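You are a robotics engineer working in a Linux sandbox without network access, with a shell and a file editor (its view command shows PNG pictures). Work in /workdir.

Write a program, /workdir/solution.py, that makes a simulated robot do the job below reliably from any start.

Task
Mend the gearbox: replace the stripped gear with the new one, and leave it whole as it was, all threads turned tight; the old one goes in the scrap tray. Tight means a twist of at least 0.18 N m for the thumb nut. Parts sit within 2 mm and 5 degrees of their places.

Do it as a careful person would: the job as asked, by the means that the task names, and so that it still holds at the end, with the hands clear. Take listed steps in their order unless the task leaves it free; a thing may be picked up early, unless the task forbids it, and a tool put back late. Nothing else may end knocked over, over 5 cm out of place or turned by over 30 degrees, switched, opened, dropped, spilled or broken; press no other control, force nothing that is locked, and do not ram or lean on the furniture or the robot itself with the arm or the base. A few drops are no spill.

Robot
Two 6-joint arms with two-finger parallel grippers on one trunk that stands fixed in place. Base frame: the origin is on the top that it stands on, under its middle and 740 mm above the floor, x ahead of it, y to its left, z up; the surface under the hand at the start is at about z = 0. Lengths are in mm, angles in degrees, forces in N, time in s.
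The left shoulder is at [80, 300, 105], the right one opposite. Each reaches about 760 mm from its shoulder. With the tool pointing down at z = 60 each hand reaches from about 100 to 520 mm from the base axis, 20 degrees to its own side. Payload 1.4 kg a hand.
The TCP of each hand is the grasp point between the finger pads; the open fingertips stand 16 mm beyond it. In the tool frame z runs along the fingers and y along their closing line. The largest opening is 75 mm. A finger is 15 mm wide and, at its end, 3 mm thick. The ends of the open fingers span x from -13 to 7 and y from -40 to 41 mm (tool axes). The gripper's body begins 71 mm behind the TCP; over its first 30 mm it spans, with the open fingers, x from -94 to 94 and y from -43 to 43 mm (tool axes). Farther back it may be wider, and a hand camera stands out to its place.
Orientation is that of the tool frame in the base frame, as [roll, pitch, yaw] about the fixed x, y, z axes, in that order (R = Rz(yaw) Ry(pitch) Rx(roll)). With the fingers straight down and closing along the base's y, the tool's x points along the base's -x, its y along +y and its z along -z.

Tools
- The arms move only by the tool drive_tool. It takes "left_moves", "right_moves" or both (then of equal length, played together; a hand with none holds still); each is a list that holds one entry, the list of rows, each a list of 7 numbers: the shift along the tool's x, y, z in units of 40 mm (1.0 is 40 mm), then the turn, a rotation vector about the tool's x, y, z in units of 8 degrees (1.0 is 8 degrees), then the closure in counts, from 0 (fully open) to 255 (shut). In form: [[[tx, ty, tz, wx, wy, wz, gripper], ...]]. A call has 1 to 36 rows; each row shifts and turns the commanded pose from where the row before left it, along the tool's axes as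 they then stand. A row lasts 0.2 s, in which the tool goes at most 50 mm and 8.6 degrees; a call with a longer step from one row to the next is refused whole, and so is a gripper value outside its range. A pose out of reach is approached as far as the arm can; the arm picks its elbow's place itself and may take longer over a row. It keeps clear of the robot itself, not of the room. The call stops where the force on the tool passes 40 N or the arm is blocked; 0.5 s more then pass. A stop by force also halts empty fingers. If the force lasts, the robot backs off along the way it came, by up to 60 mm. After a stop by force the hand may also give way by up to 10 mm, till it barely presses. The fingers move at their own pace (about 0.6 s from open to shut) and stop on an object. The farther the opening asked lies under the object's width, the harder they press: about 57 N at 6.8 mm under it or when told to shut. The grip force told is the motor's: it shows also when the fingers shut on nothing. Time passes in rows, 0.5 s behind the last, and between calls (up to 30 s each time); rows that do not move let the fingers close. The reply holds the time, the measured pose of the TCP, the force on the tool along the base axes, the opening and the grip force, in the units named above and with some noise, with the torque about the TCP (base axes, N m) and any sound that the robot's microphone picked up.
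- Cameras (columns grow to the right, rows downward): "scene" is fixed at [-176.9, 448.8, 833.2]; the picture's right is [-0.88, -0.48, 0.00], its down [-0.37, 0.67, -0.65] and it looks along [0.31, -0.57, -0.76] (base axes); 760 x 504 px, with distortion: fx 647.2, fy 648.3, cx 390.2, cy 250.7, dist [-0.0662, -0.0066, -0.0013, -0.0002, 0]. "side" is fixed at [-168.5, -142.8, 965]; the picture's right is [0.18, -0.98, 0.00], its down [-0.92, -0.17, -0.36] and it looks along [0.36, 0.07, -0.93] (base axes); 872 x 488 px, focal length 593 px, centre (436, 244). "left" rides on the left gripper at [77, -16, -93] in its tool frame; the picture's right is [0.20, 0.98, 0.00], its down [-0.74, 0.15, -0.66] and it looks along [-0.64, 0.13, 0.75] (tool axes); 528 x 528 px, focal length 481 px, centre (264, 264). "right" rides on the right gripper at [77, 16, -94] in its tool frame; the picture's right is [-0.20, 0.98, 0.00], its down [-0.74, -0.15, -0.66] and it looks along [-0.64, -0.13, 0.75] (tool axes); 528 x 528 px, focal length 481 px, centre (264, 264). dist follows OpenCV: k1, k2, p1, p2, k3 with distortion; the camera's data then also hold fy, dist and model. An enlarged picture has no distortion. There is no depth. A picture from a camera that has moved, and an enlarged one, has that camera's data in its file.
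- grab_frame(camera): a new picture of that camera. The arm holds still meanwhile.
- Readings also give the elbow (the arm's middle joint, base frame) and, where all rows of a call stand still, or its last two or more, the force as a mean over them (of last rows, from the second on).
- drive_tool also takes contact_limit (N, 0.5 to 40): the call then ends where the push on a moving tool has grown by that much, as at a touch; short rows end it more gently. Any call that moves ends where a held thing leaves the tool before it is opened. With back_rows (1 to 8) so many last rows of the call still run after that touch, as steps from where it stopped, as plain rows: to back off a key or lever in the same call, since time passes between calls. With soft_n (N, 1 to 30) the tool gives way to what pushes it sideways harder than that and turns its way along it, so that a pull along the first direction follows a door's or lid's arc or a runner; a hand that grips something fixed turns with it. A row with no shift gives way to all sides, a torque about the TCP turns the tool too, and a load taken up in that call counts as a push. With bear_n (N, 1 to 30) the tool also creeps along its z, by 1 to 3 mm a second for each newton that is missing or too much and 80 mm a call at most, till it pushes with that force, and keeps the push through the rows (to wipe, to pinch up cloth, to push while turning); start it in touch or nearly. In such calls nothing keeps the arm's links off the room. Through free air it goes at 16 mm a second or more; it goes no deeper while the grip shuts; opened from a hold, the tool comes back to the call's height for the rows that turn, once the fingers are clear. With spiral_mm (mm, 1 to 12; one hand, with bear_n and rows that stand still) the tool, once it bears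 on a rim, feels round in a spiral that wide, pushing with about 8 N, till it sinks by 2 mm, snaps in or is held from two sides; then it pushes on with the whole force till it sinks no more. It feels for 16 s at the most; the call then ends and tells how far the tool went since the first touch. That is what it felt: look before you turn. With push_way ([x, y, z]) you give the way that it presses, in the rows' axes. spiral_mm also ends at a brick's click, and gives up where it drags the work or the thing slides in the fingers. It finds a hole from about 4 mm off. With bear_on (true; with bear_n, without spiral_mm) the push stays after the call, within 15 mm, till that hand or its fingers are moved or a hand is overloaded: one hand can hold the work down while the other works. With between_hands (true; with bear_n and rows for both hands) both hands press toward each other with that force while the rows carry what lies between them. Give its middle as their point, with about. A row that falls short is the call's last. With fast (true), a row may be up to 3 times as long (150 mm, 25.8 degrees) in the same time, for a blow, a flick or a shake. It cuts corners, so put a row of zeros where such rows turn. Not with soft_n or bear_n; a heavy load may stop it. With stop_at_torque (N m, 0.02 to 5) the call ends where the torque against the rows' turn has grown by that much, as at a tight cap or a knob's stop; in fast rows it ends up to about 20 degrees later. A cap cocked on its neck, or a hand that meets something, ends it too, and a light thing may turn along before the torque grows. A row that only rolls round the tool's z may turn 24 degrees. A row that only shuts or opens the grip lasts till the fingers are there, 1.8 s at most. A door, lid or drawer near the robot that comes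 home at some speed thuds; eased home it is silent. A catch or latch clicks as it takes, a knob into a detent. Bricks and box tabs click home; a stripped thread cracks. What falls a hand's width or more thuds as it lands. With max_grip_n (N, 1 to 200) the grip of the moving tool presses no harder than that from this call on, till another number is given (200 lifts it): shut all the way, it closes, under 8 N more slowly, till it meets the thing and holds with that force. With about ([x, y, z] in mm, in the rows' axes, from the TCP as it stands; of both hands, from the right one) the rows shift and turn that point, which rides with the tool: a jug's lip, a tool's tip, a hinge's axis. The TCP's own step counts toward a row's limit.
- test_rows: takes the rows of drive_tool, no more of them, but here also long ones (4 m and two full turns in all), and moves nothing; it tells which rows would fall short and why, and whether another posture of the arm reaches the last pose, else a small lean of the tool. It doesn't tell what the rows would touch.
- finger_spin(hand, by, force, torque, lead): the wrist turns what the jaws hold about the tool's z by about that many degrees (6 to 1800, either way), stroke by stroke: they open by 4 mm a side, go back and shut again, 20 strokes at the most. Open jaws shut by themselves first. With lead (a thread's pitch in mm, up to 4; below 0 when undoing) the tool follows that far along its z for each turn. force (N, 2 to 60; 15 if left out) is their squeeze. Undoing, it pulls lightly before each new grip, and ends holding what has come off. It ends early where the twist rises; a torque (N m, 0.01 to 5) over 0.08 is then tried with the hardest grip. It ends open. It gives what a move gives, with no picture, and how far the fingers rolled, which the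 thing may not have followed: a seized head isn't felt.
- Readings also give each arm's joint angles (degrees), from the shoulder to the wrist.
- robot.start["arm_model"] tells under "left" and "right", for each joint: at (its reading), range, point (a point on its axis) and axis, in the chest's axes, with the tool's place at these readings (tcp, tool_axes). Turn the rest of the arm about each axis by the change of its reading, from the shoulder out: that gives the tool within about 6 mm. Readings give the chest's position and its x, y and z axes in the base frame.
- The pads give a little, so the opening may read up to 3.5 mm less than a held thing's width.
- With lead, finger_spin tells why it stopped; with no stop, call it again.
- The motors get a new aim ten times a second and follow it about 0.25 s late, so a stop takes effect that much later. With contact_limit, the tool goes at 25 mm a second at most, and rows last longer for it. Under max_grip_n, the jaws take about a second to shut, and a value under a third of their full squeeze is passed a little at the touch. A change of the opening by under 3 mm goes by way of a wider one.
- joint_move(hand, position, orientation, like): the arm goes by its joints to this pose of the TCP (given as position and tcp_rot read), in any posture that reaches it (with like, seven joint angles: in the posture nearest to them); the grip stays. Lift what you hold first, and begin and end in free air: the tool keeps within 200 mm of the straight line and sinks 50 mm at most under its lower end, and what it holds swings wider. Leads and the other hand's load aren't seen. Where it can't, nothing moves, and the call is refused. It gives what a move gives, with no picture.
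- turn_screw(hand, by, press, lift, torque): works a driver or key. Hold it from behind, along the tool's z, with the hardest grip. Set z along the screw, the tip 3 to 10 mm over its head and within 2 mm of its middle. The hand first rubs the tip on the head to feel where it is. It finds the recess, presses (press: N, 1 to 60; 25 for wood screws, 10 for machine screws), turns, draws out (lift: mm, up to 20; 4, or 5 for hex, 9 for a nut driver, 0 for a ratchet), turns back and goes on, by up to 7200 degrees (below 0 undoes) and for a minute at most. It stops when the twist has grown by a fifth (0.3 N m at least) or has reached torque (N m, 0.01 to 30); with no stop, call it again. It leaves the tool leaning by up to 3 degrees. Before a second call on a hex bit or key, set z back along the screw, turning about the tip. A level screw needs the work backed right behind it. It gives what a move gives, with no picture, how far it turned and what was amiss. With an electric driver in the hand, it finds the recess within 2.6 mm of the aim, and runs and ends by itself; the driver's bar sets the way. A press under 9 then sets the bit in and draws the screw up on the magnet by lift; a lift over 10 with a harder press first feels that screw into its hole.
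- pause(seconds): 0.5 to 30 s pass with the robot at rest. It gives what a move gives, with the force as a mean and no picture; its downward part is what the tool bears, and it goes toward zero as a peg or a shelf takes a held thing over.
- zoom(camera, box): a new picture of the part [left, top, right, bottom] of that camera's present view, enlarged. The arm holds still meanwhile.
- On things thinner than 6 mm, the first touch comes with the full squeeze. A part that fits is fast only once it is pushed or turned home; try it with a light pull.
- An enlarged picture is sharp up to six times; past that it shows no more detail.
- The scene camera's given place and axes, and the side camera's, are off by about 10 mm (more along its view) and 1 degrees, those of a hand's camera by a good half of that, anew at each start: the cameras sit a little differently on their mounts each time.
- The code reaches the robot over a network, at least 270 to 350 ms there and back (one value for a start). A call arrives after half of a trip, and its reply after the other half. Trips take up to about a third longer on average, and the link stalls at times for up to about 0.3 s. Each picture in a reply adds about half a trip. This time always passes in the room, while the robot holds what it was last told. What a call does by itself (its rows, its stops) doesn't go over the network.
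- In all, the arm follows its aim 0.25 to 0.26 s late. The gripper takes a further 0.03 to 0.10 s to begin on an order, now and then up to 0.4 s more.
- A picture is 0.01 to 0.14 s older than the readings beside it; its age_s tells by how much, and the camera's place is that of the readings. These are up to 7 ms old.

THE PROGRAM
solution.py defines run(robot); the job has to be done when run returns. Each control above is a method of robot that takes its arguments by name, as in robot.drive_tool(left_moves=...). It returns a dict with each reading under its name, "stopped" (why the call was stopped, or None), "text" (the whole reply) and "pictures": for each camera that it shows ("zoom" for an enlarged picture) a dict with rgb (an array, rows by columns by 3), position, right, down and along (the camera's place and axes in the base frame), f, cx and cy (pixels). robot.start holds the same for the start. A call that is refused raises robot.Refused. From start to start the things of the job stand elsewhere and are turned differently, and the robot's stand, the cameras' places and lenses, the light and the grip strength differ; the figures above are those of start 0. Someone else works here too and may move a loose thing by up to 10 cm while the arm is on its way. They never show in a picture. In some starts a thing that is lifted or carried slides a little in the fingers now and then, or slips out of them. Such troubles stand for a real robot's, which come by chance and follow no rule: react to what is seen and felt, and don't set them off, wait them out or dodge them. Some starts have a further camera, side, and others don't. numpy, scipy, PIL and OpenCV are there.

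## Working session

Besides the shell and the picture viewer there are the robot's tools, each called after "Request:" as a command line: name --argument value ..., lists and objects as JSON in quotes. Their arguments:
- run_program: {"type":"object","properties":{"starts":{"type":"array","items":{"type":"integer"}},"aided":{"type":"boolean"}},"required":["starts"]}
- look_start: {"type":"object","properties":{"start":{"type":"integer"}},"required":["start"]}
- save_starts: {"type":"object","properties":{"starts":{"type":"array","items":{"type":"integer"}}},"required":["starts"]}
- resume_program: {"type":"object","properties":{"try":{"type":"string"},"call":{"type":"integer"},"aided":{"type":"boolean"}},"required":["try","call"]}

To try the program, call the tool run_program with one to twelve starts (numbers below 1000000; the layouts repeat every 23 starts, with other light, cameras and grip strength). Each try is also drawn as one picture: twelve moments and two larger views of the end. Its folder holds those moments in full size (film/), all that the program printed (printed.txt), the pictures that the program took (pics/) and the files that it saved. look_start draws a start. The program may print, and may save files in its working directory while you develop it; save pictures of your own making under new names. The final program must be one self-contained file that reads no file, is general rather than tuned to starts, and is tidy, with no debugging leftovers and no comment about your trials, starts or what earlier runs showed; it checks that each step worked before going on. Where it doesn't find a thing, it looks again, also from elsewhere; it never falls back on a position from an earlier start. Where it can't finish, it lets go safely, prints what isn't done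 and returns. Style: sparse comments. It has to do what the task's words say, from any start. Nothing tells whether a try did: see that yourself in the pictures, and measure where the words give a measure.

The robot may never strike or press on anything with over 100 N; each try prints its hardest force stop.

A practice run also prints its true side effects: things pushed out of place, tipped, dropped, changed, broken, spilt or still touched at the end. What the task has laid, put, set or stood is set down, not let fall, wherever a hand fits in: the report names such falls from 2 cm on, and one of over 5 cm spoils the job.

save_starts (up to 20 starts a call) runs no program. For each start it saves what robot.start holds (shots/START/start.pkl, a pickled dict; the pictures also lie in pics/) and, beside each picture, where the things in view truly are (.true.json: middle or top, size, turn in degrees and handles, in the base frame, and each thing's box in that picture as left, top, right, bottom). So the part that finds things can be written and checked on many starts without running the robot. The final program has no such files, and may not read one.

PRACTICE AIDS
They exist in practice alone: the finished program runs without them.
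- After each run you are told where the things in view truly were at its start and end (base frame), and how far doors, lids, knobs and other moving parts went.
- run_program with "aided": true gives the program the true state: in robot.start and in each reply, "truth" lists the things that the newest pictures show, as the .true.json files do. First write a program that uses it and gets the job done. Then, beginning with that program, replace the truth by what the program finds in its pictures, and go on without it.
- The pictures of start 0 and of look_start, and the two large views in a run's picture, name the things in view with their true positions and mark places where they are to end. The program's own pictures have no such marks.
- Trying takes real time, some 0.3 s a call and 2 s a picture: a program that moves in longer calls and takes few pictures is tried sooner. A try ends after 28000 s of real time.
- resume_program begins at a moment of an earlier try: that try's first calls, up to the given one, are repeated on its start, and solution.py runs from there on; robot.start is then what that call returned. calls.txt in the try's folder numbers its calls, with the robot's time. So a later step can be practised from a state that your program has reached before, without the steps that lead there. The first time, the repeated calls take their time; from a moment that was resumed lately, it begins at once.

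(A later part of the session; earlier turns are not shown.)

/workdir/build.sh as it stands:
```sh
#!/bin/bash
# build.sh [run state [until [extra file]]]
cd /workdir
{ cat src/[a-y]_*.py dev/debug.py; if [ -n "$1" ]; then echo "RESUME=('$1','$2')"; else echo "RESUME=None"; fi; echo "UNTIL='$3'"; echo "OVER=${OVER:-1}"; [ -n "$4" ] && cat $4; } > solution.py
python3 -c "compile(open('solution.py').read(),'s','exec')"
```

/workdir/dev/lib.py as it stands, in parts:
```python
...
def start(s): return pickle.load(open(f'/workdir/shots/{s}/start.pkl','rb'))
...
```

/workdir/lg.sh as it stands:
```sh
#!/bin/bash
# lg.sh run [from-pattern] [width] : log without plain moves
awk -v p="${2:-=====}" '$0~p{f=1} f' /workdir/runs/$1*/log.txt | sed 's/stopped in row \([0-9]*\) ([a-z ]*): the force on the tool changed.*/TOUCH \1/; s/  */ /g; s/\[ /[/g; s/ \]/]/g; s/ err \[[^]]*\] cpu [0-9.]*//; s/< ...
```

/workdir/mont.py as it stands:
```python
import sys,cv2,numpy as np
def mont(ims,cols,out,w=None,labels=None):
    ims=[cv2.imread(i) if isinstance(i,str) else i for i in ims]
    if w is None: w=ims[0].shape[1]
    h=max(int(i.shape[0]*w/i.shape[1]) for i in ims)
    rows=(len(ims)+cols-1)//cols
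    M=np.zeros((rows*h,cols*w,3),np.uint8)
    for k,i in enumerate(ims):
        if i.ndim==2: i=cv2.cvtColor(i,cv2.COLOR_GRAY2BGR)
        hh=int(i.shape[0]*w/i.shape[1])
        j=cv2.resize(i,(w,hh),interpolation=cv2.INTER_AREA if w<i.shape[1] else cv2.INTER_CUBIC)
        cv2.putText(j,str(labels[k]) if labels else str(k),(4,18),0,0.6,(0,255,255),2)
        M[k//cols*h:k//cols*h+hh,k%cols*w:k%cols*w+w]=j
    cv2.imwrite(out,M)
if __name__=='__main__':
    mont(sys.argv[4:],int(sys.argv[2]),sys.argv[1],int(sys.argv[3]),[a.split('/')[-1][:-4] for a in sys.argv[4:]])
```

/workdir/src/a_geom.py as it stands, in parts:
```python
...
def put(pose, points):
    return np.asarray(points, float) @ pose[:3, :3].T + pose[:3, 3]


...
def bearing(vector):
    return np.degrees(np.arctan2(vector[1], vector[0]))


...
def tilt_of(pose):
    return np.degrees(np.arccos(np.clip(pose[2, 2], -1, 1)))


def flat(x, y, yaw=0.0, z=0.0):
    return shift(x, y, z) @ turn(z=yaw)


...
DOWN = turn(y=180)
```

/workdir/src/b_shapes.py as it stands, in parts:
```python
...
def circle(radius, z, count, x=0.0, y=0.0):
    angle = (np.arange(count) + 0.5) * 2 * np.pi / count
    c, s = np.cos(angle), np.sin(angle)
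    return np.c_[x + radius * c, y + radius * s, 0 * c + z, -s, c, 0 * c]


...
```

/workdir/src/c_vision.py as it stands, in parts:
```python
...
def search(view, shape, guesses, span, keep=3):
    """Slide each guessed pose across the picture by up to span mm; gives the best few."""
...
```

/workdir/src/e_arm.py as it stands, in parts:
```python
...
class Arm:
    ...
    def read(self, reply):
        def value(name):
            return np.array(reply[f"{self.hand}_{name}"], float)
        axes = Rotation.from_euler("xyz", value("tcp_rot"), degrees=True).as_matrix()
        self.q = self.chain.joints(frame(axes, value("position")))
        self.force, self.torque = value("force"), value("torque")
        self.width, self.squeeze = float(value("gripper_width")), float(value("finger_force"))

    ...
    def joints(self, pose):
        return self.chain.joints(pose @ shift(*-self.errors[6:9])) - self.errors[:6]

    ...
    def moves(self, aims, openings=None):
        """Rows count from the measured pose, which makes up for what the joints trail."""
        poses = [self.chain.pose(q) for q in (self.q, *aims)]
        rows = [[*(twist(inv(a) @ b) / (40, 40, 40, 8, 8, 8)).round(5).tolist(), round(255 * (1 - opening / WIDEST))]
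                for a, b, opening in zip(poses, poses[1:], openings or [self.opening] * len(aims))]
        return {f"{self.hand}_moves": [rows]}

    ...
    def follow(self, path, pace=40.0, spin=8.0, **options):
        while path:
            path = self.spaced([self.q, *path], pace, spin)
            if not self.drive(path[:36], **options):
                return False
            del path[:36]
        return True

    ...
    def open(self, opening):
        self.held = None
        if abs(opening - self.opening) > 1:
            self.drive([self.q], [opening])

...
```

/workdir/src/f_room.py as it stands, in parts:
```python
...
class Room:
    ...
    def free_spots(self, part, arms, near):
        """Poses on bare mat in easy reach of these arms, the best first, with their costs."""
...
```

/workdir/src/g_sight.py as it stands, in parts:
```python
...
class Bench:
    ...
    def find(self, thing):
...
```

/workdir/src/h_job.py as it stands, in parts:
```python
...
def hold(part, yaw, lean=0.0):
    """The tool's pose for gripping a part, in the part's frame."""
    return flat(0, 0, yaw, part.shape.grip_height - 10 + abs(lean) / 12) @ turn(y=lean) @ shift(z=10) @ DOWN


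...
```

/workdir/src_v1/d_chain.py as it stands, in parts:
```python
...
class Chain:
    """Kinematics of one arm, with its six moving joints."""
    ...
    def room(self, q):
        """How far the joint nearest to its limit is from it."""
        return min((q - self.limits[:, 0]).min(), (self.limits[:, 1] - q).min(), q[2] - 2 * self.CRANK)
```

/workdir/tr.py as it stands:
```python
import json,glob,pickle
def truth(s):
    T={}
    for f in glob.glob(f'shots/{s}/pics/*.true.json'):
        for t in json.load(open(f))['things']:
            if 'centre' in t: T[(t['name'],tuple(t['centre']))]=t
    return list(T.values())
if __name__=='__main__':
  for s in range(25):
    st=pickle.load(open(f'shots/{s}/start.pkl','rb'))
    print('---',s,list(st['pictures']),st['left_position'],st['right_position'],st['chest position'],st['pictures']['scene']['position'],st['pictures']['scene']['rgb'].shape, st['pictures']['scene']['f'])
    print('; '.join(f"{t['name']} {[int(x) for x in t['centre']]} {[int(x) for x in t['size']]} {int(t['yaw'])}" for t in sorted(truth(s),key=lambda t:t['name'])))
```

```bash
cd /workdir && ./lg.sh 019_start22 "^.275 " 200 | awk '/ no:/{c[$0~"no clear"?"a":"b"]++; if(c["a"]+c["b"]>14) next} {print}' | head -70; cat dev/e3.py | head -60; ls runs/013_start22
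```

```text
[275 420] look l new gear NOT SEEN 0.22
[275 420] ranked l 1 [2.3] [-40. -15. 105. 78. 90. 0.] cpu 0.0
[278 425] l approach<park<go 13 p [215. 431.2 174.7] F [0.5 -0.1 -0.6] Tz -0.02 w 74.9 0.0
[278 425] ranked r 71 [3.2 3.9 4.1 4.2] [96. -15. 130. 84. 77. 32.] cpu 0.0
[281 429] r approach<go<gaze 14 p [-8.2 -215.5 105.1] F [0.7 0. -1.1] Tz 0.01 w 74.5 0.0
[282 429] look r new gear [-16. -279.4 2.9 0.1 0.3 16.] 0.92
[283 431] r open<pick_up<fetch<fit 1 p [-8.5 -215.9 105.] F [0. -0.1 -0.8] Tz -0.01 w 37.5 0.0
[283 431] ranked r 78 [7.5 8.4 8.9 9.6] [152. -36. 143. 74. 89. 20.] cpu 0.1
[284 431] no: short: row 4, 5, 6, 7, 8, 9, 10, 11 (row 4: the arm would meet the robot's body; short by 5.0 mm and 4.0 degrees; no clear postu
[285 431] no: short: row 4, 5, 6, 7, 8, 9, 10 (row 4: the arm would meet the robot's body; short by 11.0 mm and 8.0 degrees; no clear posture 
[286 431] no: short: row 5, 6, 7, 8, 9, 10, 11, 12 (row 5: the arm would meet the robot's body; short by 8.0 mm and 8.0 degrees; no clear post
[287 431] no: short: row 3, 4, 5, 6, 7, 8, 9 (row 3: the arm would meet the robot's body; short by 5.0 mm and 3.0 degrees; no clear posture re
[288 431] no: short: row 5, 6, 7, 8, 9, 10 (row 5: the arm would meet the robot's body; short by 10.0 mm and 7.0 degrees; no clear posture rea
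[289 431] no: short: row 6, 7, 8, 9, 10, 11 (row 6: the arm would meet the robot's body; short by 8.0 mm and 8.0 degrees; another posture of t
[290 431] no: short: row 6, 7, 8, 9, 10, 11 (row 6: the arm would meet the robot's body; short by 8.0 mm and 8.0 degrees; another posture of t
[291 431] no: short: row 5, 6, 7, 8, 9, 10, 11 (row 5: the arm would meet the robot's body; short by 4.0 mm and 3.0 degrees; no clear posture 
[292 431] no: short: row 8, 9, 12, 14, 16, 17, 18, 19, 20, 21 (row 8: joint 4 at its end (1 is at the shoulder); short by 21.0 mm and 0.0 degr
[293 431] no: short: row 7, 8, 9, 10, 11, 12, 13, 14 (row 7: the arm would meet the robot's body; short by 7.0 mm and 8.0 degrees; another pos
[294 431] no: short: row 7, 8, 9 (row 7: the arm would meet the robot's body; short by 7.0 mm and 8.0 degrees; no clear posture reaches the la
[295 431] no: short: row 4, 5, 6, 7, 8 (row 4: the arm would meet the robot's body; short by 13.0 mm and 8.0 degrees; no clear posture reaches
[296 431] no: short: row 3, 4, 5, 6, 7, 8 (row 3: the arm would meet the robot's body; short by 11.0 mm and 6.0 degrees; no clear posture reac
[297 431] no: short: row 6, 7, 8 (row 6: the arm would meet the robot's body; short by 3.0 mm and 3.0 degrees; another posture of the arm reac
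[355 431] TROUBLE OutOfReach the right hand finds no way there approach<go<pick_up<fetch<fit<fit_new_gear
[356 454] l open<pick_up<fetch<fit 1 p [214.4 431.1 174.7] F [-0.2 -0.2 -0.6] Tz -0.01 w 38.2 0.1
[356 454] ranked r 1 [1.2] [-40. -15. 105. 78. 90. -0.] cpu 0.0
[359 458] r approach<park<go 14 p [214.3 -431.9 174.8] F [-1.3 -0.5 -0.8] Tz -0.03 w 37.5 0.1
[359 458] ranked l 0 [] cpu 0.0
[359 458] TROUBLE OutOfReach the left hand finds no way there approach<go<pick_up<fetch<fit<fit_new_gear
[360 460] l open<back_off<attempt 1 p [214.4 431. 174.6] F [0.5 -0.1 0.3] Tz 0.03 w 47.8 0.0
[361 461] r open<back_off<attempt 1 p [214. -432.3 174.8] F [0. 0.6 -0.6] Tz 0.02 w 47.6 0.0
[362 462] r open<pick_up<fetch<fit 1 p [214. -432.3 174.8] F [-0.7 -1. 1.3] Tz 0.0 w 37.3 0.0
[362 462] ranked r 78 [7.5 8.4 8.9 9.6] [152. -36. 143. 74. 89. 20.] cpu 0.1
[381 474] r approach<go<pick_up 23 p [-12.2 -275.1 69.9] F [0.2 0. -0.5] Tz 0.03 w 37.3 0.1 right hand out of reach, approached as far as the arm can: row 23 (row 23: the arm would meet the robot's bo
[381 474] TROUBLE Trouble the right arm was stopped: out of reach drive<follow<approach<go<pick_up<fetch
[382 475] l open<back_off<attempt 1 p [214.5 430.9 174.6] F [0. -0.1 -0.3] Tz 0.0 w 58.0 0.1
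[383 476] r open<back_off<attempt 1 p [-12.1 -275.6 69.8] F [0.6 0.1 0.3] Tz 0.01 w 47.6 0.0
[384 477] r open<pick_up<fetch<fit 1 p [-12.1 -275.6 69.8] F [0.3 -0.9 0.] Tz -0.02 w 37.6 0.1
[384 477] ranked r 78 [7.5 8.4 8.9 9.6] [152. -36. 143. 74. 89. 20.] cpu 0.1
[402 484] r approach<go<pick_up 1 p [-12.1 -276.6 69.9] F [-1. 0. 1.1] Tz -0.03 w 37.6 0.0 right hand out of reach, approached as far as the arm can: row 1 (row 1: the arm would meet the robot's body;
[402 484] TROUBLE Trouble the right arm was stopped: out of reach drive<follow<approach<go<pick_up<fetch
[403 485] l open<back_off<attempt 1 p [214.5 430.9 174.5] F [-0.4 -0.6 0.2] Tz 0.02 w 68.0 0.0
[404 486] r open<back_off<attempt 1 p [-12.2 -276.4 69.6] F [-0.5 -0.2 0.1] Tz -0.01 w 47.4 0.0
[405 487] r open<pick_up<fetch<fit 1 p [-12.2 -276.3 69.6] F [0.4 0.3 0.7] Tz 0.01 w 37.5 0.1
[405 487] ranked r 78 [7.5 8.4 8.9 9.6] [152. -36. 143. 74. 89. 20.] cpu 0.1
[423 493] r approach<go<pick_up 1 p [-12.3 -276.3 69.6] F [0.6 0. -1.] Tz 0.01 w 37.5 0.1 right hand out of reach, approached as far as the arm can: row 1 (row 1: the arm would meet the robot's body; 
[423 493] TROUBLE Trouble the right arm was stopped: out of reach drive<follow<approach<go<pick_up<fetch
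[424 494] l open<back_off<attempt 1 p [214.5 431. 174.6] F [0.4 -0.8 0.5] Tz 0.0 w 75.0 0.1
[425 495] r open<back_off<attempt 1 p [-12.3 -276.3 69.6] F [-0.4 -1.2 0.1] Tz -0.01 w 47.8 0.0
[426 497] r open<pick_up<fetch<fit 1 p [-12.3 -276.2 69.6] F [-0.1 -0.1 -0.2] Tz -0.01 w 37.5 0.1
[426 497] ranked r 78 [7.5 8.4 8.9 9.6] [152. -36. 143. 74. 89. 20.] cpu 0.1
[444 503] r approach<go<pick_up 1 p [-12.3 -276.2 69.6] F [-0.3 -0.1 -0.8] Tz -0.01 w 37.5 0.1 right hand out of reach, approached as far as the arm can: row 1 (row 1: the arm would meet the robot's b
[444 503] TROUBLE Trouble the right arm was stopped: out of reach drive<follow<approach<go<pick_up<fetch
[445 504] r open<back_off<attempt 1 p [-12.3 -276.2 69.6] F [0.8 0.7 -0.6] Tz -0.02 w 47.5 0.0
[446 506] r open<pick_up<fetch<fit 1 p [-12.3 -276.2 69.6] F [0.1 -0.3 -0.8] Tz 0.0 w 37.8 0.0
[446 506] ranked r 78 [7.5 8.4 8.9 9.6] [152. -36. 143. 74. 89. 20.] cpu 0.1
[464 512] r approach<go<pick_up 1 p [-12.3 -276.1 69.6] F [0.3 0.2 0.8] Tz 0.01 w 37.8 0.0 right hand out of reach, approached as far as the arm can: row 1 (row 1: the arm would meet the robot's body;
[464 512] TROUBLE Trouble the right arm was stopped: out of reach drive<follow<approach<go<pick_up<fetch
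[464 512] TROUBLE Trouble the right arm was stopped: out of reach attempt
[464 512] GAVE UP the right arm was stopped: out of reach
[465 513] r open<back_off<let_go 1 p [-12.3 -276.1 69.6] F [0.5 0.8 -0.8] Tz 0.01 w 47.7 0.1
[465 513] ranked r 1 [1.2] [-40. -15. 105. 78. 90. -0.] cpu 0.0
[470 513] TROUBLE OutOfReach the right hand finds no way there approach<park<let_go
import re,pickle
def run(robot):
    st=robot.start;c=Chain(st['arm_model']['right'],1);out=open('o.txt','w');data=[]
    T0=frame(Rotation.from_euler('xyz',st['right_tcp_rot'],degrees=True).as_matrix(),st['right_position']);q0=c.joints(T0)
    def rows(P,g): return [[*map(float,twist(inv(a)@b)/[40,40,40,8,8,8]),g] for a,b in zip(P,P[1:])]
    qa=np.array([20,-5,105,80,90,0.]);T1=c.pose(qa)
    robot.drive_tool(right_moves=[rows([T0]+[c.pose(q0+(qa-q0)*k/8) for k in range(1,9)],0)])
    why=set()
    def march(P,g):
        P=[p for p in P if c.room(c.joints(p))>2][:33]
        if not P: return None,'.'
        q=c.joints(P[0]);t=robot.test_rows(right_moves=[rows([T1,c.pose((2*qa+q)/3),c.pose((qa+2*q)/3)]+P,g)])['text']
        m=re.search(r'\(row (\d+): ([^;]*)',t)
        if not m: data.append((P,len(P),g,''));return P[-1],'+'
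        k=int(m[1])-3;why.add(m[2]);data.append((P,k,g,m[2]))
        return (P[k-1],' ') if k>0 else (None,'x')
    for g in(0,130):
        robot.drive_tool(right_moves=[[[0,0,0,0,0,0,g]]])
        print('opening',g,file=out)
        for az,zs in((40,(26,50,75,100,130) if g else (26,)),(150,(26,50) if g else ())):
          for z in zs:
            o=[]
            for q5 in range(-112,113,16):
                P=[flat(60,-300,az)@flat(r,0,-q5,z)@DOWN@shift(44) for r in range(250,85,-5)]
                p,f=march(P,g);o.append('   '+f if p is None else f"{norm((p@shift(-44))[:2,3]-(60,-300)):3.0f}{f}")
            print('base',az,'%3d'%z,*o,file=out)
        for z in((26,50,75,100,130) if g else (26,)):
            o=[]
            for yaw in range(-20,200,15):
                p,f=march([flat(0,0,-60)@flat(r,0,60+yaw,z)@DOWN for r in range(200,35,-5)],g);o.append('   '+f if p is None else f"{norm(p[:2,3]):3.0f}{f}")
            print('mast','%3d'%z,*o,file=out)
        for z in((26,50,75,100,130) if g else (26,)):
            o=[]
            for yaw in range(-40,180,15):
                p,f=march([flat(r,0,yaw,z)@DOWN for r in range(200,35,-5)],g);o.append('   '+f if p is None else f"{norm(p[:2,3]):3.0f}{f}")
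            print('mst0','%3d'%z,*o,file=out)
    print(why,file=out);out.close();pickle.dump(data,open('d.pkl','wb'))
calls.txt
d.pkl
film
film.png
o.txt
pics
printed.txt
solution.py
```

```bash
cd /workdir && cat > /tmp/t.py <<'E'
exec(open('dev/lib.py').read())
for s in range(23):
    T=truth(s)
    print(s,' | '.join(f"{t['name'][:9]} {t['centre'][0]:.0f},{t['centre'][1]:.0f}"+(f" y{t['yaw']:.0f}" if 'box' in t['name'] or 'tray' in t['name'] else '') for t in T if not any(k in t['name'] for k in ('thumb','cover','stripped','blue','green','grey'))))
E
python3 /tmp/t.py
```

```text
0 wrist gea 114,-74 y-97 | steel pin 119,-39 | output ge 108,-119 | new gear 249,-51 | lid 525,240 | penetrati 525,240 | spacer sl 260,290 | leaflet 425,-148 | scrap tra 210,180 y-90 | parts bin 525,-510
1 wrist gea 311,-164 y-91 | steel pin 312,-129 | output ge 311,-210 | new gear 133,-152 | lid 525,240 | penetrati 525,240 | spacer sl 260,290 | leaflet 478,-80 | scrap tra 210,180 y-90 | parts bin 525,-510
2 wrist gea 269,-161 y-116 | steel pin 285,-130 | output ge 249,-202 | new gear 21,-167 | lid 525,240 | penetrati 525,240 | spacer sl 260,290 | leaflet 520,-112 | scrap tra 210,180 y-90 | parts bin 525,-510
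3 wrist gea 157,97 y-60 | steel pin 139,128 | output ge 180,58 | new gear 82,-162 | parts bin 525,-310 | scrap tra 210,380 y-90 | spacer sl 260,490 | lid 525,440 | penetrati 525,440 | leaflet 414,38
4 wrist gea 265,-46 y-71 | steel pin 253,-12 | output ge 279,-89 | new gear 180,-217 | lid 525,240 | leaflet 500,-134 | penetrati 525,240 | spacer sl 260,290 | scrap tra 210,180 y-90 | parts bin 525,-510
5 wrist gea 297,-442 y-92 | steel pin 298,-407 | output ge 295,-487 | new gear 78,-109 | leaflet 456,-255 | lid 525,140 | spacer sl 260,190 | penetrati 525,140 | scrap tra 206,-81 y-92 | parts bin 525,-610
6 wrist gea 193,-111 y-90 | steel pin 193,-75 | output ge 193,-156 | new gear 32,-151 | lid 525,240 | penetrati 525,240 | spacer sl 260,290 | parts bin 525,-510 | scrap tra 210,180 y-90 | leaflet 406,-81
7 wrist gea 206,-102 y-20 | steel pin 173,-89 | output ge 249,-117 | new gear 229,-250 | lid 525,190 | penetrati 525,190 | spacer sl 260,240 | leaflet 476,-196 | scrap tra 210,130 y-90 | parts bin 525,-560 | parts bin 525,680
8 wrist gea 152,-78 y-26 | steel pin 120,-62 | output ge 193,-97 | new gear 201,-399 | lid 525,240 | penetrati 525,240 | spacer sl 260,290 | scrap tra 210,180 y-90 | leaflet 471,-85 | parts bin 525,-510
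9 wrist gea 171,-123 y-101 | steel pin 178,-89 | output ge 162,-168 | new gear 288,-278 | lid 525,190 | penetrati 525,190 | leaflet 520,-168 | spacer sl 260,240 | scrap tra 210,130 y-90 | parts bin 525,-560 | parts bin 525,680
10 wrist gea 153,-51 y-82 | steel pin 148,-16 | output ge 160,-96 | new gear 299,-227 | lid 525,240 | penetrati 525,240 | spacer sl 260,290 | leaflet 469,-149 | scrap tra 210,180 y-90 | parts bin 525,-510
11 wrist gea 153,149 y-108 | steel pin 164,183 | output ge 139,106 | new gear 107,-70 | parts bin 525,-310 | scrap tra 210,380 y-90 | spacer sl 260,490 | lid 525,440 | leaflet 455,81 | penetrati 525,440
12 wrist gea 142,-23 y-122 | steel pin 160,7 | output ge 118,-61 | new gear 3,-175 | leaflet 495,-205 | lid 525,240 | penetrati 525,240 | spacer sl 260,290 | scrap tra 210,180 y-90 | parts bin 525,-510
13 wrist gea 209,-120 y-70 | steel pin 197,-87 | output ge 224,-163 | new gear 98,-18 | lid 525,240 | penetrati 525,240 | leaflet 445,-194 | spacer sl 260,290 | scrap tra 210,180 y-90 | parts bin 525,-510
14 wrist gea 191,55 y-72 | steel pin 181,89 | output ge 205,12 | new gear 66,-134 | lid 525,440 | penetrati 525,440 | parts bin 525,-310 | spacer sl 260,490 | scrap tra 210,380 y-90 | leaflet 435,81 | parts bin 525,-690
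15 wrist gea 134,120 y-9 | steel pin 99,126 | output ge 179,113 | new gear 155,-113 | lid 525,440 | parts bin 525,-310 | penetrati 525,440 | spacer sl 260,490 | scrap tra 210,380 y-90 | leaflet 405,98 | parts bin 525,-690
16 wrist gea 152,20 y-90 | steel pin 153,55 | output ge 152,-25 | new gear 220,-157 | parts bin 525,-310 | scrap tra 210,380 y-90 | leaflet 430,132 | spacer sl 260,490 | lid 525,440 | penetrati 525,440 | parts bin 525,-690
17 wrist gea 213,117 y-31 | steel pin 182,136 | output ge 251,94 | new gear 58,-83 | parts bin 525,-310 | lid 525,440 | penetrati 525,440 | scrap tra 210,380 y-90 | spacer sl 260,490 | leaflet 475,11 | parts bin 525,-690
18 wrist gea 239,-34 y-150 | steel pin 270,-16 | output ge 200,-57 | new gear 25,-89 | lid 525,240 | penetrati 525,240 | spacer sl 260,290 | leaflet 504,-137 | scrap tra 210,180 y-90 | parts bin 525,-510
19 wrist gea 174,165 y-87 | steel pin 172,200 | output ge 177,120 | new gear 79,-65 | parts bin 525,-310 | scrap tra 210,380 y-90 | spacer sl 260,490 | lid 525,440 | penetrati 525,440 | leaflet 446,65
20 wrist gea 188,3 y-136 | steel pin 213,27 | output ge 155,-29 | new gear 110,-163 | parts bin 525,-310 | scrap tra 210,380 y-90 | spacer sl 260,490 | lid 525,440 | leaflet 440,67 | penetrati 525,440 | parts bin 525,-690
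21 wrist gea 88,-137 y-27 | steel pin 57,-121 | output ge 129,-157 | new gear 234,-27 | lid 525,240 | penetrati 525,240 | spacer sl 260,290 | scrap tra 210,180 y-90 | leaflet 432,-52 | parts bin 525,-510
22 wrist gea 144,-101 y-119 | steel pin 161,-70 | output ge 122,-141 | new gear -24,-279 | lid 475,190 | penetrati 475,190 | leaflet 438,-215 | spacer sl 210,240 | scrap tra 160,130 y-90 | parts bin 475,-560 | parts bin 475,680
```

```bash
cd /workdir && cat >> dev/lib.py <<'E'
class _U(pickle.Unpickler):
    def persistent_load(s, n): return globals()[n]
def state(run,name): return _U(open(f'/workdir/runs/{run}/state_{name}.pkl','rb')).load()[0]
def mapim(job,marks=(),k=4):
    r=job.room;im=cv2.applyColorMap(np.clip(r.heights*255/300,0,255).astype(np.uint8),cv2.COLORMAP_JET);im[r.heights==0]=(60,90,60)
    im=cv2.resize(im[::-1,::-1],None,fx=k,fy=k,interpolation=cv2.INTER_NEAREST)
    px=lambda p:(int((r.CELLS[1]-.5-(p[1]-r.CORNER[1])/10)*k),int((r.CELLS[0]-.5-(p[0]-r.CORNER[0])/10)*k))
    for a in job.arms: cv2.circle(im,px(a.chain.foot),4,(255,255,255),-1);cv2.circle(im,px(a.chain.foot),39*k,(200,200,200),1)
    for pose,(a,b,_),c in [(t.pose,t.shape.blocks[0],(255,255,255)) for t in r.things if t.pose is not None]+[(p,s,(255,0,255)) for p,s in marks]:
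        cv2.polylines(im,[np.array([px(p) for p in put(pose,[(a,b,0),(a,-b,0),(-a,-b,0),(-a,b,0)])])],True,c,1)
    return im
E
cat > /tmp/t.py <<'E'
exec(open('dev/lib.py').read())
ims=[]
for run in('019_start3','019_start22'):
  for st in('remove_nut','remove_cover'):
    j=state(run,st);sp=j.room.free_spots(j.cover,{j.fitter},j.box.pose[:3,3]);print([(round(c,1),*p[:2,3]) for c,p in sp[:4]])
    ims.append(mapim(j,[(p,j.cover.shape.blocks[0]) for c,p in sp[:3]]))
print(j.arms[0].chain.limits)
cv2.imwrite('v/a.png',np.vstack([np.hstack(ims[:2]),np.hstack(ims[2:])]))
E
python3 /tmp/t.py; grep -n "spots" runs/019_start3/log.txt | head -6 | cut -c1-200
```

```text
[(np.float64(1.2), np.float64(370.0), np.float64(390.0)), (np.float64(1.8), np.float64(390.0), np.float64(390.0)), (np.float64(1.9), np.float64(370.0), np.float64(450.0)), (np.float64(2.0), np.float64(380.0), np.float64(380.0))]
[(np.float64(2.2), np.float64(190.0), np.float64(-90.0)), (np.float64(2.5), np.float64(200.0), np.float64(-90.0)), (np.float64(2.6), np.float64(150.0), np.float64(-90.0)), (np.float64(2.6), np.float64(180.0), np.float64(-130.0))]
[(np.float64(0.9), np.float64(220.0), np.float64(-460.0)), (np.float64(0.9), np.float64(220.0), np.float64(-460.0)), (np.float64(0.9), np.float64(220.0), np.float64(-460.0)), (np.float64(0.9), np.float64(220.0), np.float64(-460.0))]
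[(np.float64(1.0), np.float64(200.0), np.float64(-480.0)), (np.float64(1.0), np.float64(210.0), np.float64(-480.0)), (np.float64(1.0), np.float64(200.0), np.float64(-500.0)), (np.float64(1.0), np.float64(150.0), np.float64(-510.0))]
[[-148.  173.]
 [ -88.  118.]
 [   2.  175.]
 [ -88.   88.]
 [   2.  178.]
 [-118.  118.]]
171:[149 261] spots (1.0, 350.0, 450.0) (1.1, 360.0, 370.0) (1.1, 150.0, -60.0)
194:[170 291] spots (2.2, 190.0, -90.0) (2.5, 200.0, -90.0) (2.6, 190.0, -120.0)
317:[283 435] spots (1.6, 130.0, -90.0) (1.8, 190.0, -90.0) (1.9, 170.0, -100.0)
337:[302 460] spots (1.6, 130.0, -90.0) (1.8, 190.0, -90.0) (1.9, 170.0, -100.0)
357:[321 481] spots (1.6, 130.0, -90.0) (1.8, 190.0, -90.0) (1.9, 170.0, -100.0)
378:[341 502] spots (1.6, 130.0, -90.0) (1.8, 190.0, -90.0) (1.9, 170.0, -100.0)
```

View /workdir/v/a.png

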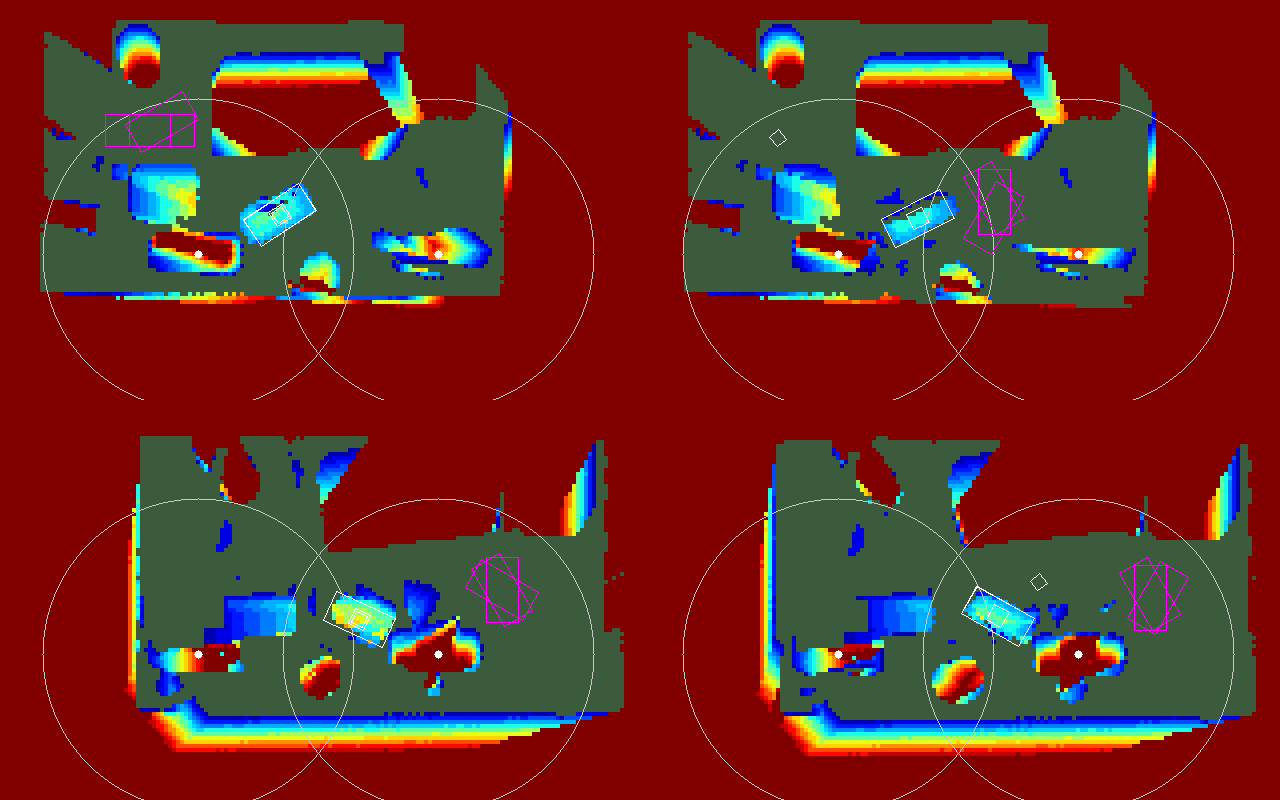

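```bash
cd /workdir && ls runs/019_start22 | grep -v "^o[01]" | head -40; python3 - <<'E'
import cv2,numpy as np,glob
a=cv2.imread(sorted(glob.glob('/workdir/runs/019_start22/o282*'))[0]);a=cv2.resize(a,(600,600))
b=cv2.imread(sorted(glob.glob('/workdir/runs/019_start22/film/*'))[-1]);print(b.shape);b=cv2.resize(b,(int(b.shape[1]*600/b.shape[0]),600))
cv2.imwrite('/workdir/v/a.png',np.hstack([a,b]))
E
```

```text
calls.txt
film
film.png
heights.png
log.txt
o200_gearbox.jpg
o210_tray.jpg
o214_tray.jpg
o219_gear.jpg
o282_gear.jpg
pics
printed.txt
solution.py
state_fit_new_gear.pkl
state_remove_cover.pkl
state_remove_nut.pkl
state_scrap_old_gear.pkl
state_survey.pkl
(400, 640, 3)
```

View /workdir/v/a.png

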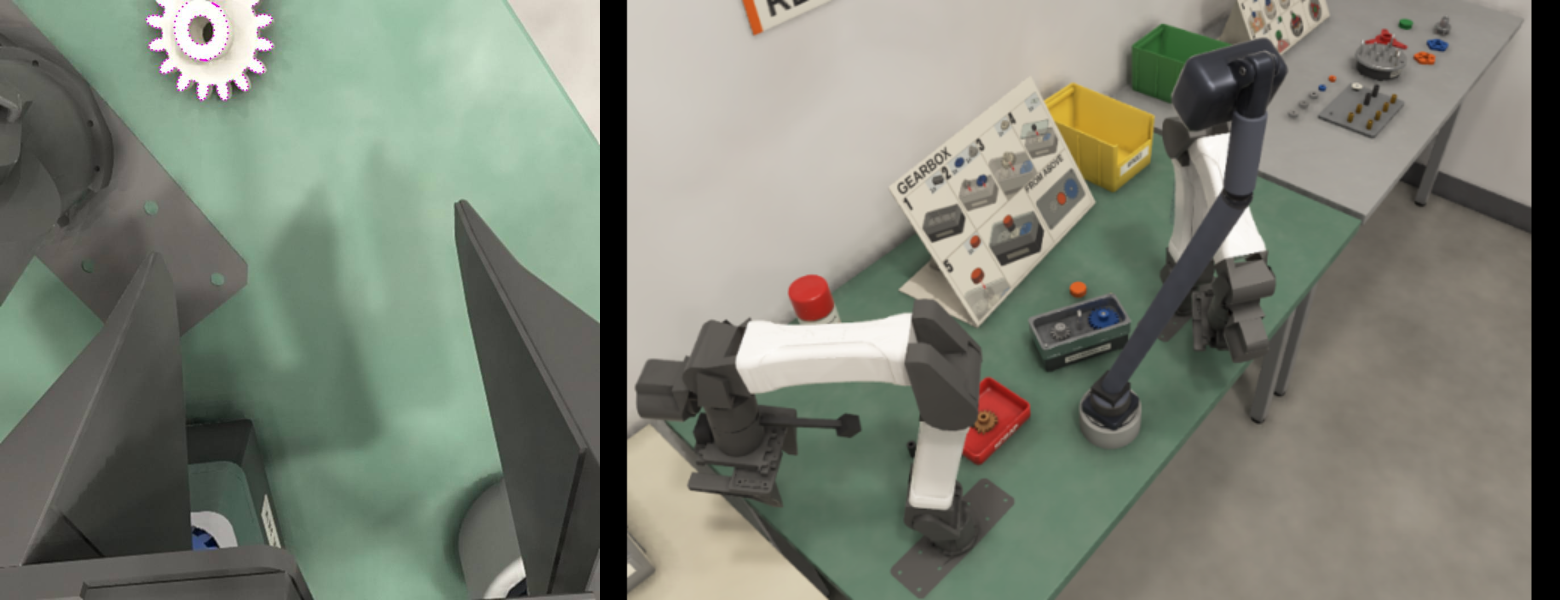

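```bash
cd /workdir && cat > dev/x3.py <<'E'
import re
def exp(job, robot):
    arm = job.arms[1]; c = arm.chain; out = open('o.txt', 'w'); data = []
    arm.open(38)
    arm.follow([np.array([60, -15, 115, 78, 90, 0.]), np.array([100, -15, 125, 80, 90, 0.])])
    for az in (166, 130, 100):
        for z in (0, 35):
            print('az', az, 'z', z, file=out)
            for lean in (-12, 0, 12, 24, 36):
                o = []
                for roll in range(-105, 106, 15):
                    P = [flat(60, -300, az) @ flat(r, 0, 0, z) @ hold(job.new, roll, lean) for r in range(170, 46, -4)]
                    R = [r for r, p in zip(range(170, 46, -4), P) if c.room(c.joints(p)) > 2]; P = [p for p in P if c.room(c.joints(p)) > 2]
                    if not P: o.append('   .'); continue
                    Q = [c.joints(p) for p in P]; pre = list(np.linspace(arm.q, Q[0], 6)[1:-1])
                    t = robot.test_rows(**arm.moves(pre + Q))['text']
                    m = re.search(r'short: row ([\d, ]+)', t)
                    bad = {int(k) - 5 for k in m[1].split(',')} if m else set()
                    good = [r for k, r in enumerate(R) if k not in bad]
                    data.append((Q, bad, t))
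                    o.append('   x' if not good else f"{min(good):3d}" + ('+' if min(good) == R[-1] else ' '))
                print('%4d' % lean, *o, file=out, flush=True)
    pickle.dump(data, open('d.pkl', 'wb'))
E
./build.sh 019_start22 fit_new_gear "" dev/x3.py
```

```text
(no output)
```

Request:
resume_program --try "019_start22" --call 219

```text
start 22: the program ran to its end; ended at 480 s after 416 calls; force stops 0; side effects: none; picture: runs/020_start22/film.png
truly, at the start (base frame, mm): wrist gearbox middle [144.0, -101.0, 46.0], turned -119.0 degrees; steel pinion middle [161.0, -70.0, 56.0], turned -104.0 degrees; output gear middle [122.0, -141.0, 56.0], turned -110.0 degrees; new gear middle [-24.0, -279.0, 10.0], turned 173.0 degrees; clear cover middle [144.0, -101.0, 76.0], turned -119.0 degrees; thumb nut middle [144.0, -101.0, 93.0], turned -119.0 degrees; stripped gear middle [144.0, -101.0, 56.0], turned -119.0 degrees; scrap tray top [160.0, 130.0, 4.0], turned -90.0 degrees; lid middle [475.0, 190.0, 153.0], turned -80.0 degrees; penetrating oil can middle [475.0, 190.0, 81.0], turned -80.0 degrees; leaflet middle [438.0, -215.0, 133.0], turned -83.0 degrees; spacer sleeve middle [210.0, 240.0, 15.0], turned -80.0 degrees; scrap tray middle [160.0, 130.0, 15.0], turned -90.0 degrees; parts bin middle [475.0, -560.0, 63.0], turned -90.0 degrees; parts bin middle [475.0, 680.0, 63.0], turned -93.0 degrees
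truly, at the end (base frame, mm): wrist gearbox middle [144.0, -101.0, 46.0], turned -119.0 degrees; steel pinion middle [161.0, -70.0, 56.0], turned -104.0 degrees; output gear middle [122.0, -141.0, 56.0], turned -110.0 degrees; new gear middle [-24.0, -279.0, 10.0], turned 173.0 degrees; clear cover middle [213.0, -568.0, 8.0], turned 120.0 degrees; thumb nut middle [229.0, -202.0, 9.0], turned -154.0 degrees; stripped gear middle [160.0, 129.0, 14.0], turned 129.0 degrees; scrap tray top [160.0, 130.0, 4.0], turned -90.0 degrees; spacer sleeve middle [210.0, 240.0, 15.0], turned -80.0 degrees; scrap tray middle [160.0, 130.0, 15.0], turned -90.0 degrees; lid middle [475.0, 190.0, 153.0], turned -80.0 degrees; penetrating oil can middle [475.0, 190.0, 81.0], turned -80.0 degrees; parts bin middle [475.0, 680.0, 63.0], turned -93.0 degrees; leaflet middle [438.0, -215.0, 133.0], turned -83.0 degrees
```

```bash
cd /workdir; cat runs/020*/o.txt; tail -3 runs/020*/log.txt
```

```text
az 166 z 0
 -12 118  114  114  118  114  114  154     x    x    x    x 114  114  114  118 
   0 118  114  110  106   94   86  130  162  162     .    .    .    .    .    .
  12 122  110  102   94   78   86  106  134  162+    .    .    .    .    x    x
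  24 126  102  146  158  138  138   90  106     .    .    .    .    x    x    x
  36 126   50+  50+ 126  138     x    x    x    .    .    .    .    x    x    x
az 166 z 35
 -12 110  110  114  114  110   98  130     x    x 154  110  114  114  110  110 
   0 114  110  110  106   94   86  106  146  150     .    .    .    .    .    .
  12 114  106  102   94   86   74   86  114  162+    .    .    .    .    x    x
  24 114  102  102  114  134  138   70   94     .    .    .    .    x    x    x
  36 126   50+  50+ 122  134   66   62   78     .    .    .    .    x    x    x
az 130 z 0
 -12 130  126  122  118  118  122  158     x    x    x    x 114  114  118  122 
   0 142  134  122  118  118  118  130  162  162  154  122  106  110  110  118 
  12 154  134  122  142  130  134  138  138     x    x 122   94  102  106  110+
  24 158  134  122  126  134  138  138  138     x    x    x    x  98+ 130+ 154+
  36 158  138     x 126  134  138  138  138     x    x    x    x    x 162+    x
az 130 z 35
 -12 110  110  114  114  110  106  130     x    x 158  110  114  114  110  110 
   0 114  110  110  106  102  106  106  146  150  138  110  106  110  106  114 
  12 114  114  110  102  122  130  130  134  118  114  102   94  102  106  114 
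  24 122  118  114  122  130  134  138  138     x    x  90   82   98+ 130+ 154+
  36 150  130  114  122  134  138  138  138     x    x    x    x 122+ 162+    x
az 100 z 0
 -12    x    x 146  150  150  142  158     x    x    x    x 146  150  150     x
   0    x 150  146  146  142  134  134  162  162  158  130  138  146  146     x
  12    x 150  146  142  134  138  134  134  138  138     x 130  138  146     x
  24    x 150  142  134  130  146  138  134  134  102     x    x    x 142     x
  36    x    x 138  134     x 146  142  134  130  106     x    x    x    x    x
az 100 z 35
 -12 138  138  138  138  134  130  130     x    x 158  130  134  138  138  138 
   0 138  138  138  138  134  130  126  146  146  142  126  134  134  138  138 
  12 142  138  138  138  134  130  126  126  134  134  130  134  134  134  138 
  24 146  138  134  134  134  138  130  126  130  106     x    x    x 134  138 
  36 150  138  134  138  134  130  126  130  130   98     x    x    x    x 138 
[220 349]    r open<exp<run<<module> 1 p [164.5 122.1  68.5] F [ 0.  -0.3 -0.7] Tz 0.01 w 37.4 0.0
[221 352]    r exp<run<<module> 13 p [  39.9 -183.4  103.9] F [ 0.5 -1.4  0.3] Tz 0.0 w 37.4 0.1
```

```bash
cd /workdir && cat > /tmp/t.py <<'E'
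exec(open('dev/lib.py').read())
D=pickle.load(open('runs/020_start22/d.pkl','rb'));c=Chain(start(22)['arm_model']['right'],1)
for Q,bad,t in D[:62]:
    p=c.pose(Q[0]);az=bearing(p[:2,3]-c.foot)
    if tilt_of(p@DOWN)<20 or p[2,3]>40: continue
    k=min([b for b in bad if b>=0],default=0);q=Q[k];p=c.pose(q)
    print(round(tilt_of(p@DOWN)),q.round(),round(norm(p[:2,3]-c.foot)),''.join('x' if i in bad else '.' for i in range(-4,len(Q))),t[t.find('(row'):][:150].replace('the arm would meet',''))
E
python3 /tmp/t.py
```

```text
24 [117. -17. 151.  61.  70.  53.] 121 ................xxxxxxxxxxxxxxxxxxx (row 17:  the robot's body; short by 6.0 mm and 0.0 degrees; no clear posture reaches the last pose from here)
24 [117. -14. 149.  64.  74.  39.] 98 ......................xxxxxxxxxxxxx (row 23:  the robot's body; short by 4.0 mm and 0.0 degrees; no clear posture reaches the last pose from here)
24 [134.  -1. 138.  61.  74.  40.] 143 .xxx.......xxxxxxxxxxxxxxxxxxxxxxxx (row 2:  the robot's body; short by 25.0 mm and 2.0 degrees; no clear posture reaches the last pose from here)
24 [141.   5. 131.  63.  76.  33.] 156 .xxx....xxxxxxxxxxxxxxxxxxxxxxxxxxx (row 2:  the robot's body; short by 37.0 mm and 3.0 degrees; no clear posture reaches the last pose from here)
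24 [148.  12. 124.  66.  79.  25.] 173 xxxxx........xxxxxxxxxxxxxxxxxxxxxx (row 1:  the robot's body; short by 6.0 mm and 1.0 degrees; no clear posture reaches the last pose from here)
24 [154.  15. 121.  68.  83.  17.] 174 xxxxx........xxxxxxxxxxxxxxxxxxxxxx (row 1:  the robot's body; short by 9.0 mm and 2.0 degrees; no clear posture reaches the last pose from here)
24 [160.  16. 119.  69.  86.   8.] 174 xxxxxxxxxxxxx............xxxxxxxxxx (row 1:  the robot's body; short by 8.0 mm and 3.0 degrees; no clear posture reaches the last pose from here)
24 [166.  17. 118.  69.  90.   0.] 174 xxxxxxxxxxx..........xxxxxxxxxxxxxx (row 1:  the robot's body; short by 8.0 mm and 3.0 degrees; no clear posture reaches the last pose from here)
24 [-145.  -14.  149.   67.  100.  -24.] 67 xxxxxxxxx (row 1:  the robot's body; short by 52.0 mm and 22.0 degrees; no clear posture reaches the last pose from here)
24 [-145.  -14.  149.   64.  106.  -39.] 98 xxxxxxxxxxxxxxxxx (row 1:  the robot's body; short by 62.0 mm and 22.0 degrees; no clear posture reaches the last pose from here)
24 [-146.  -17.  150.   60.  110.  -55.] 125 xxxxxxxxxxxxxxxxxxxxxxxx (row 1:  the robot's body; short by 70.0 mm and 23.0 degrees; no clear posture reaches the last pose from here)
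36 [121.   1. 144.  56.  59.  54.] 169 ..xxxxxx........xxxxxxxxxxxxxxxxxxx (row 3:  the robot's body; short by 33.0 mm and 9.0 degrees; no clear posture reaches the last pose from here)
36 [127.   8. 136.  61.  63.  45.] 170 .xxxx.............................. (row 2:  the robot's body; short by 33.0 mm and 6.0 degrees; no clear posture reaches the last pose from here)
36 [133.  14. 129.  65.  67.  36.] 172 xxxxx.............................. (row 1:  the robot's body; short by 6.0 mm and 1.0 degrees; no clear posture reaches the last pose from here)
36 [139.  19. 122.  70.  71.  28.] 173 xxxxx...........xxxxxxxxxxxxxxxxxxx (row 1:  the robot's body; short by 10.0 mm and 2.0 degrees; no clear posture reaches the last pose from here)
36 [146.  23. 117.  73.  76.  21.] 174 xxxxx........xxxxxxxxxxxxxxxxxxxxxx (row 1:  the robot's body; short by 13.0 mm and 3.0 degrees; no clear posture reaches the last pose from here)
36 [153.  26. 113.  76.  80.  14.] 175 xxxxxxxxxxxxxxxxxxxxxxxxxxxxxxxxxxx (row 1:  the robot's body; short by 14.0 mm and 4.0 degrees; no clear posture reaches the last pose from here)
36 [159.  28. 111.  77.  85.   7.] 176 xxxxxxxxxxxxxxxxxxxxxxxxxxxxxxxxxxx (row 1:  the robot's body; short by 15.0 mm and 5.0 degrees; no clear posture reaches the last pose from here; it does with the tool
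36 [166.  28. 110.  78.  90.   0.] 176 xxxxxxxxxxxxxxxxxxxxxxxxxxxxxxxxxxx (row 1:  the robot's body; short by 15.0 mm and 6.0 degrees; no clear posture reaches the last pose from here; it does with the tool
36 [-145.    3.  143.   67.  105.  -22.] 84 xxxxxxxxxxxxx (row 1:  the robot's body; short by 46.0 mm and 19.0 degrees; no clear posture reaches the last pose from here)
36 [-145.    3.  143.   63.  113.  -35.] 122 xxxxxxxxxxxxxxxxxxxxxxx (row 1:  the robot's body; short by 57.0 mm and 21.0 degrees; no clear posture reaches the last pose from here)
36 [-145.   -1.  145.   57.  119.  -50.] 153 xxxxxxxxxxxxxxxxxxxxxxxxxxxxxxx (row 1:  the robot's body; short by 71.0 mm and 22.0 degrees; no clear posture reaches the last pose from here)
```

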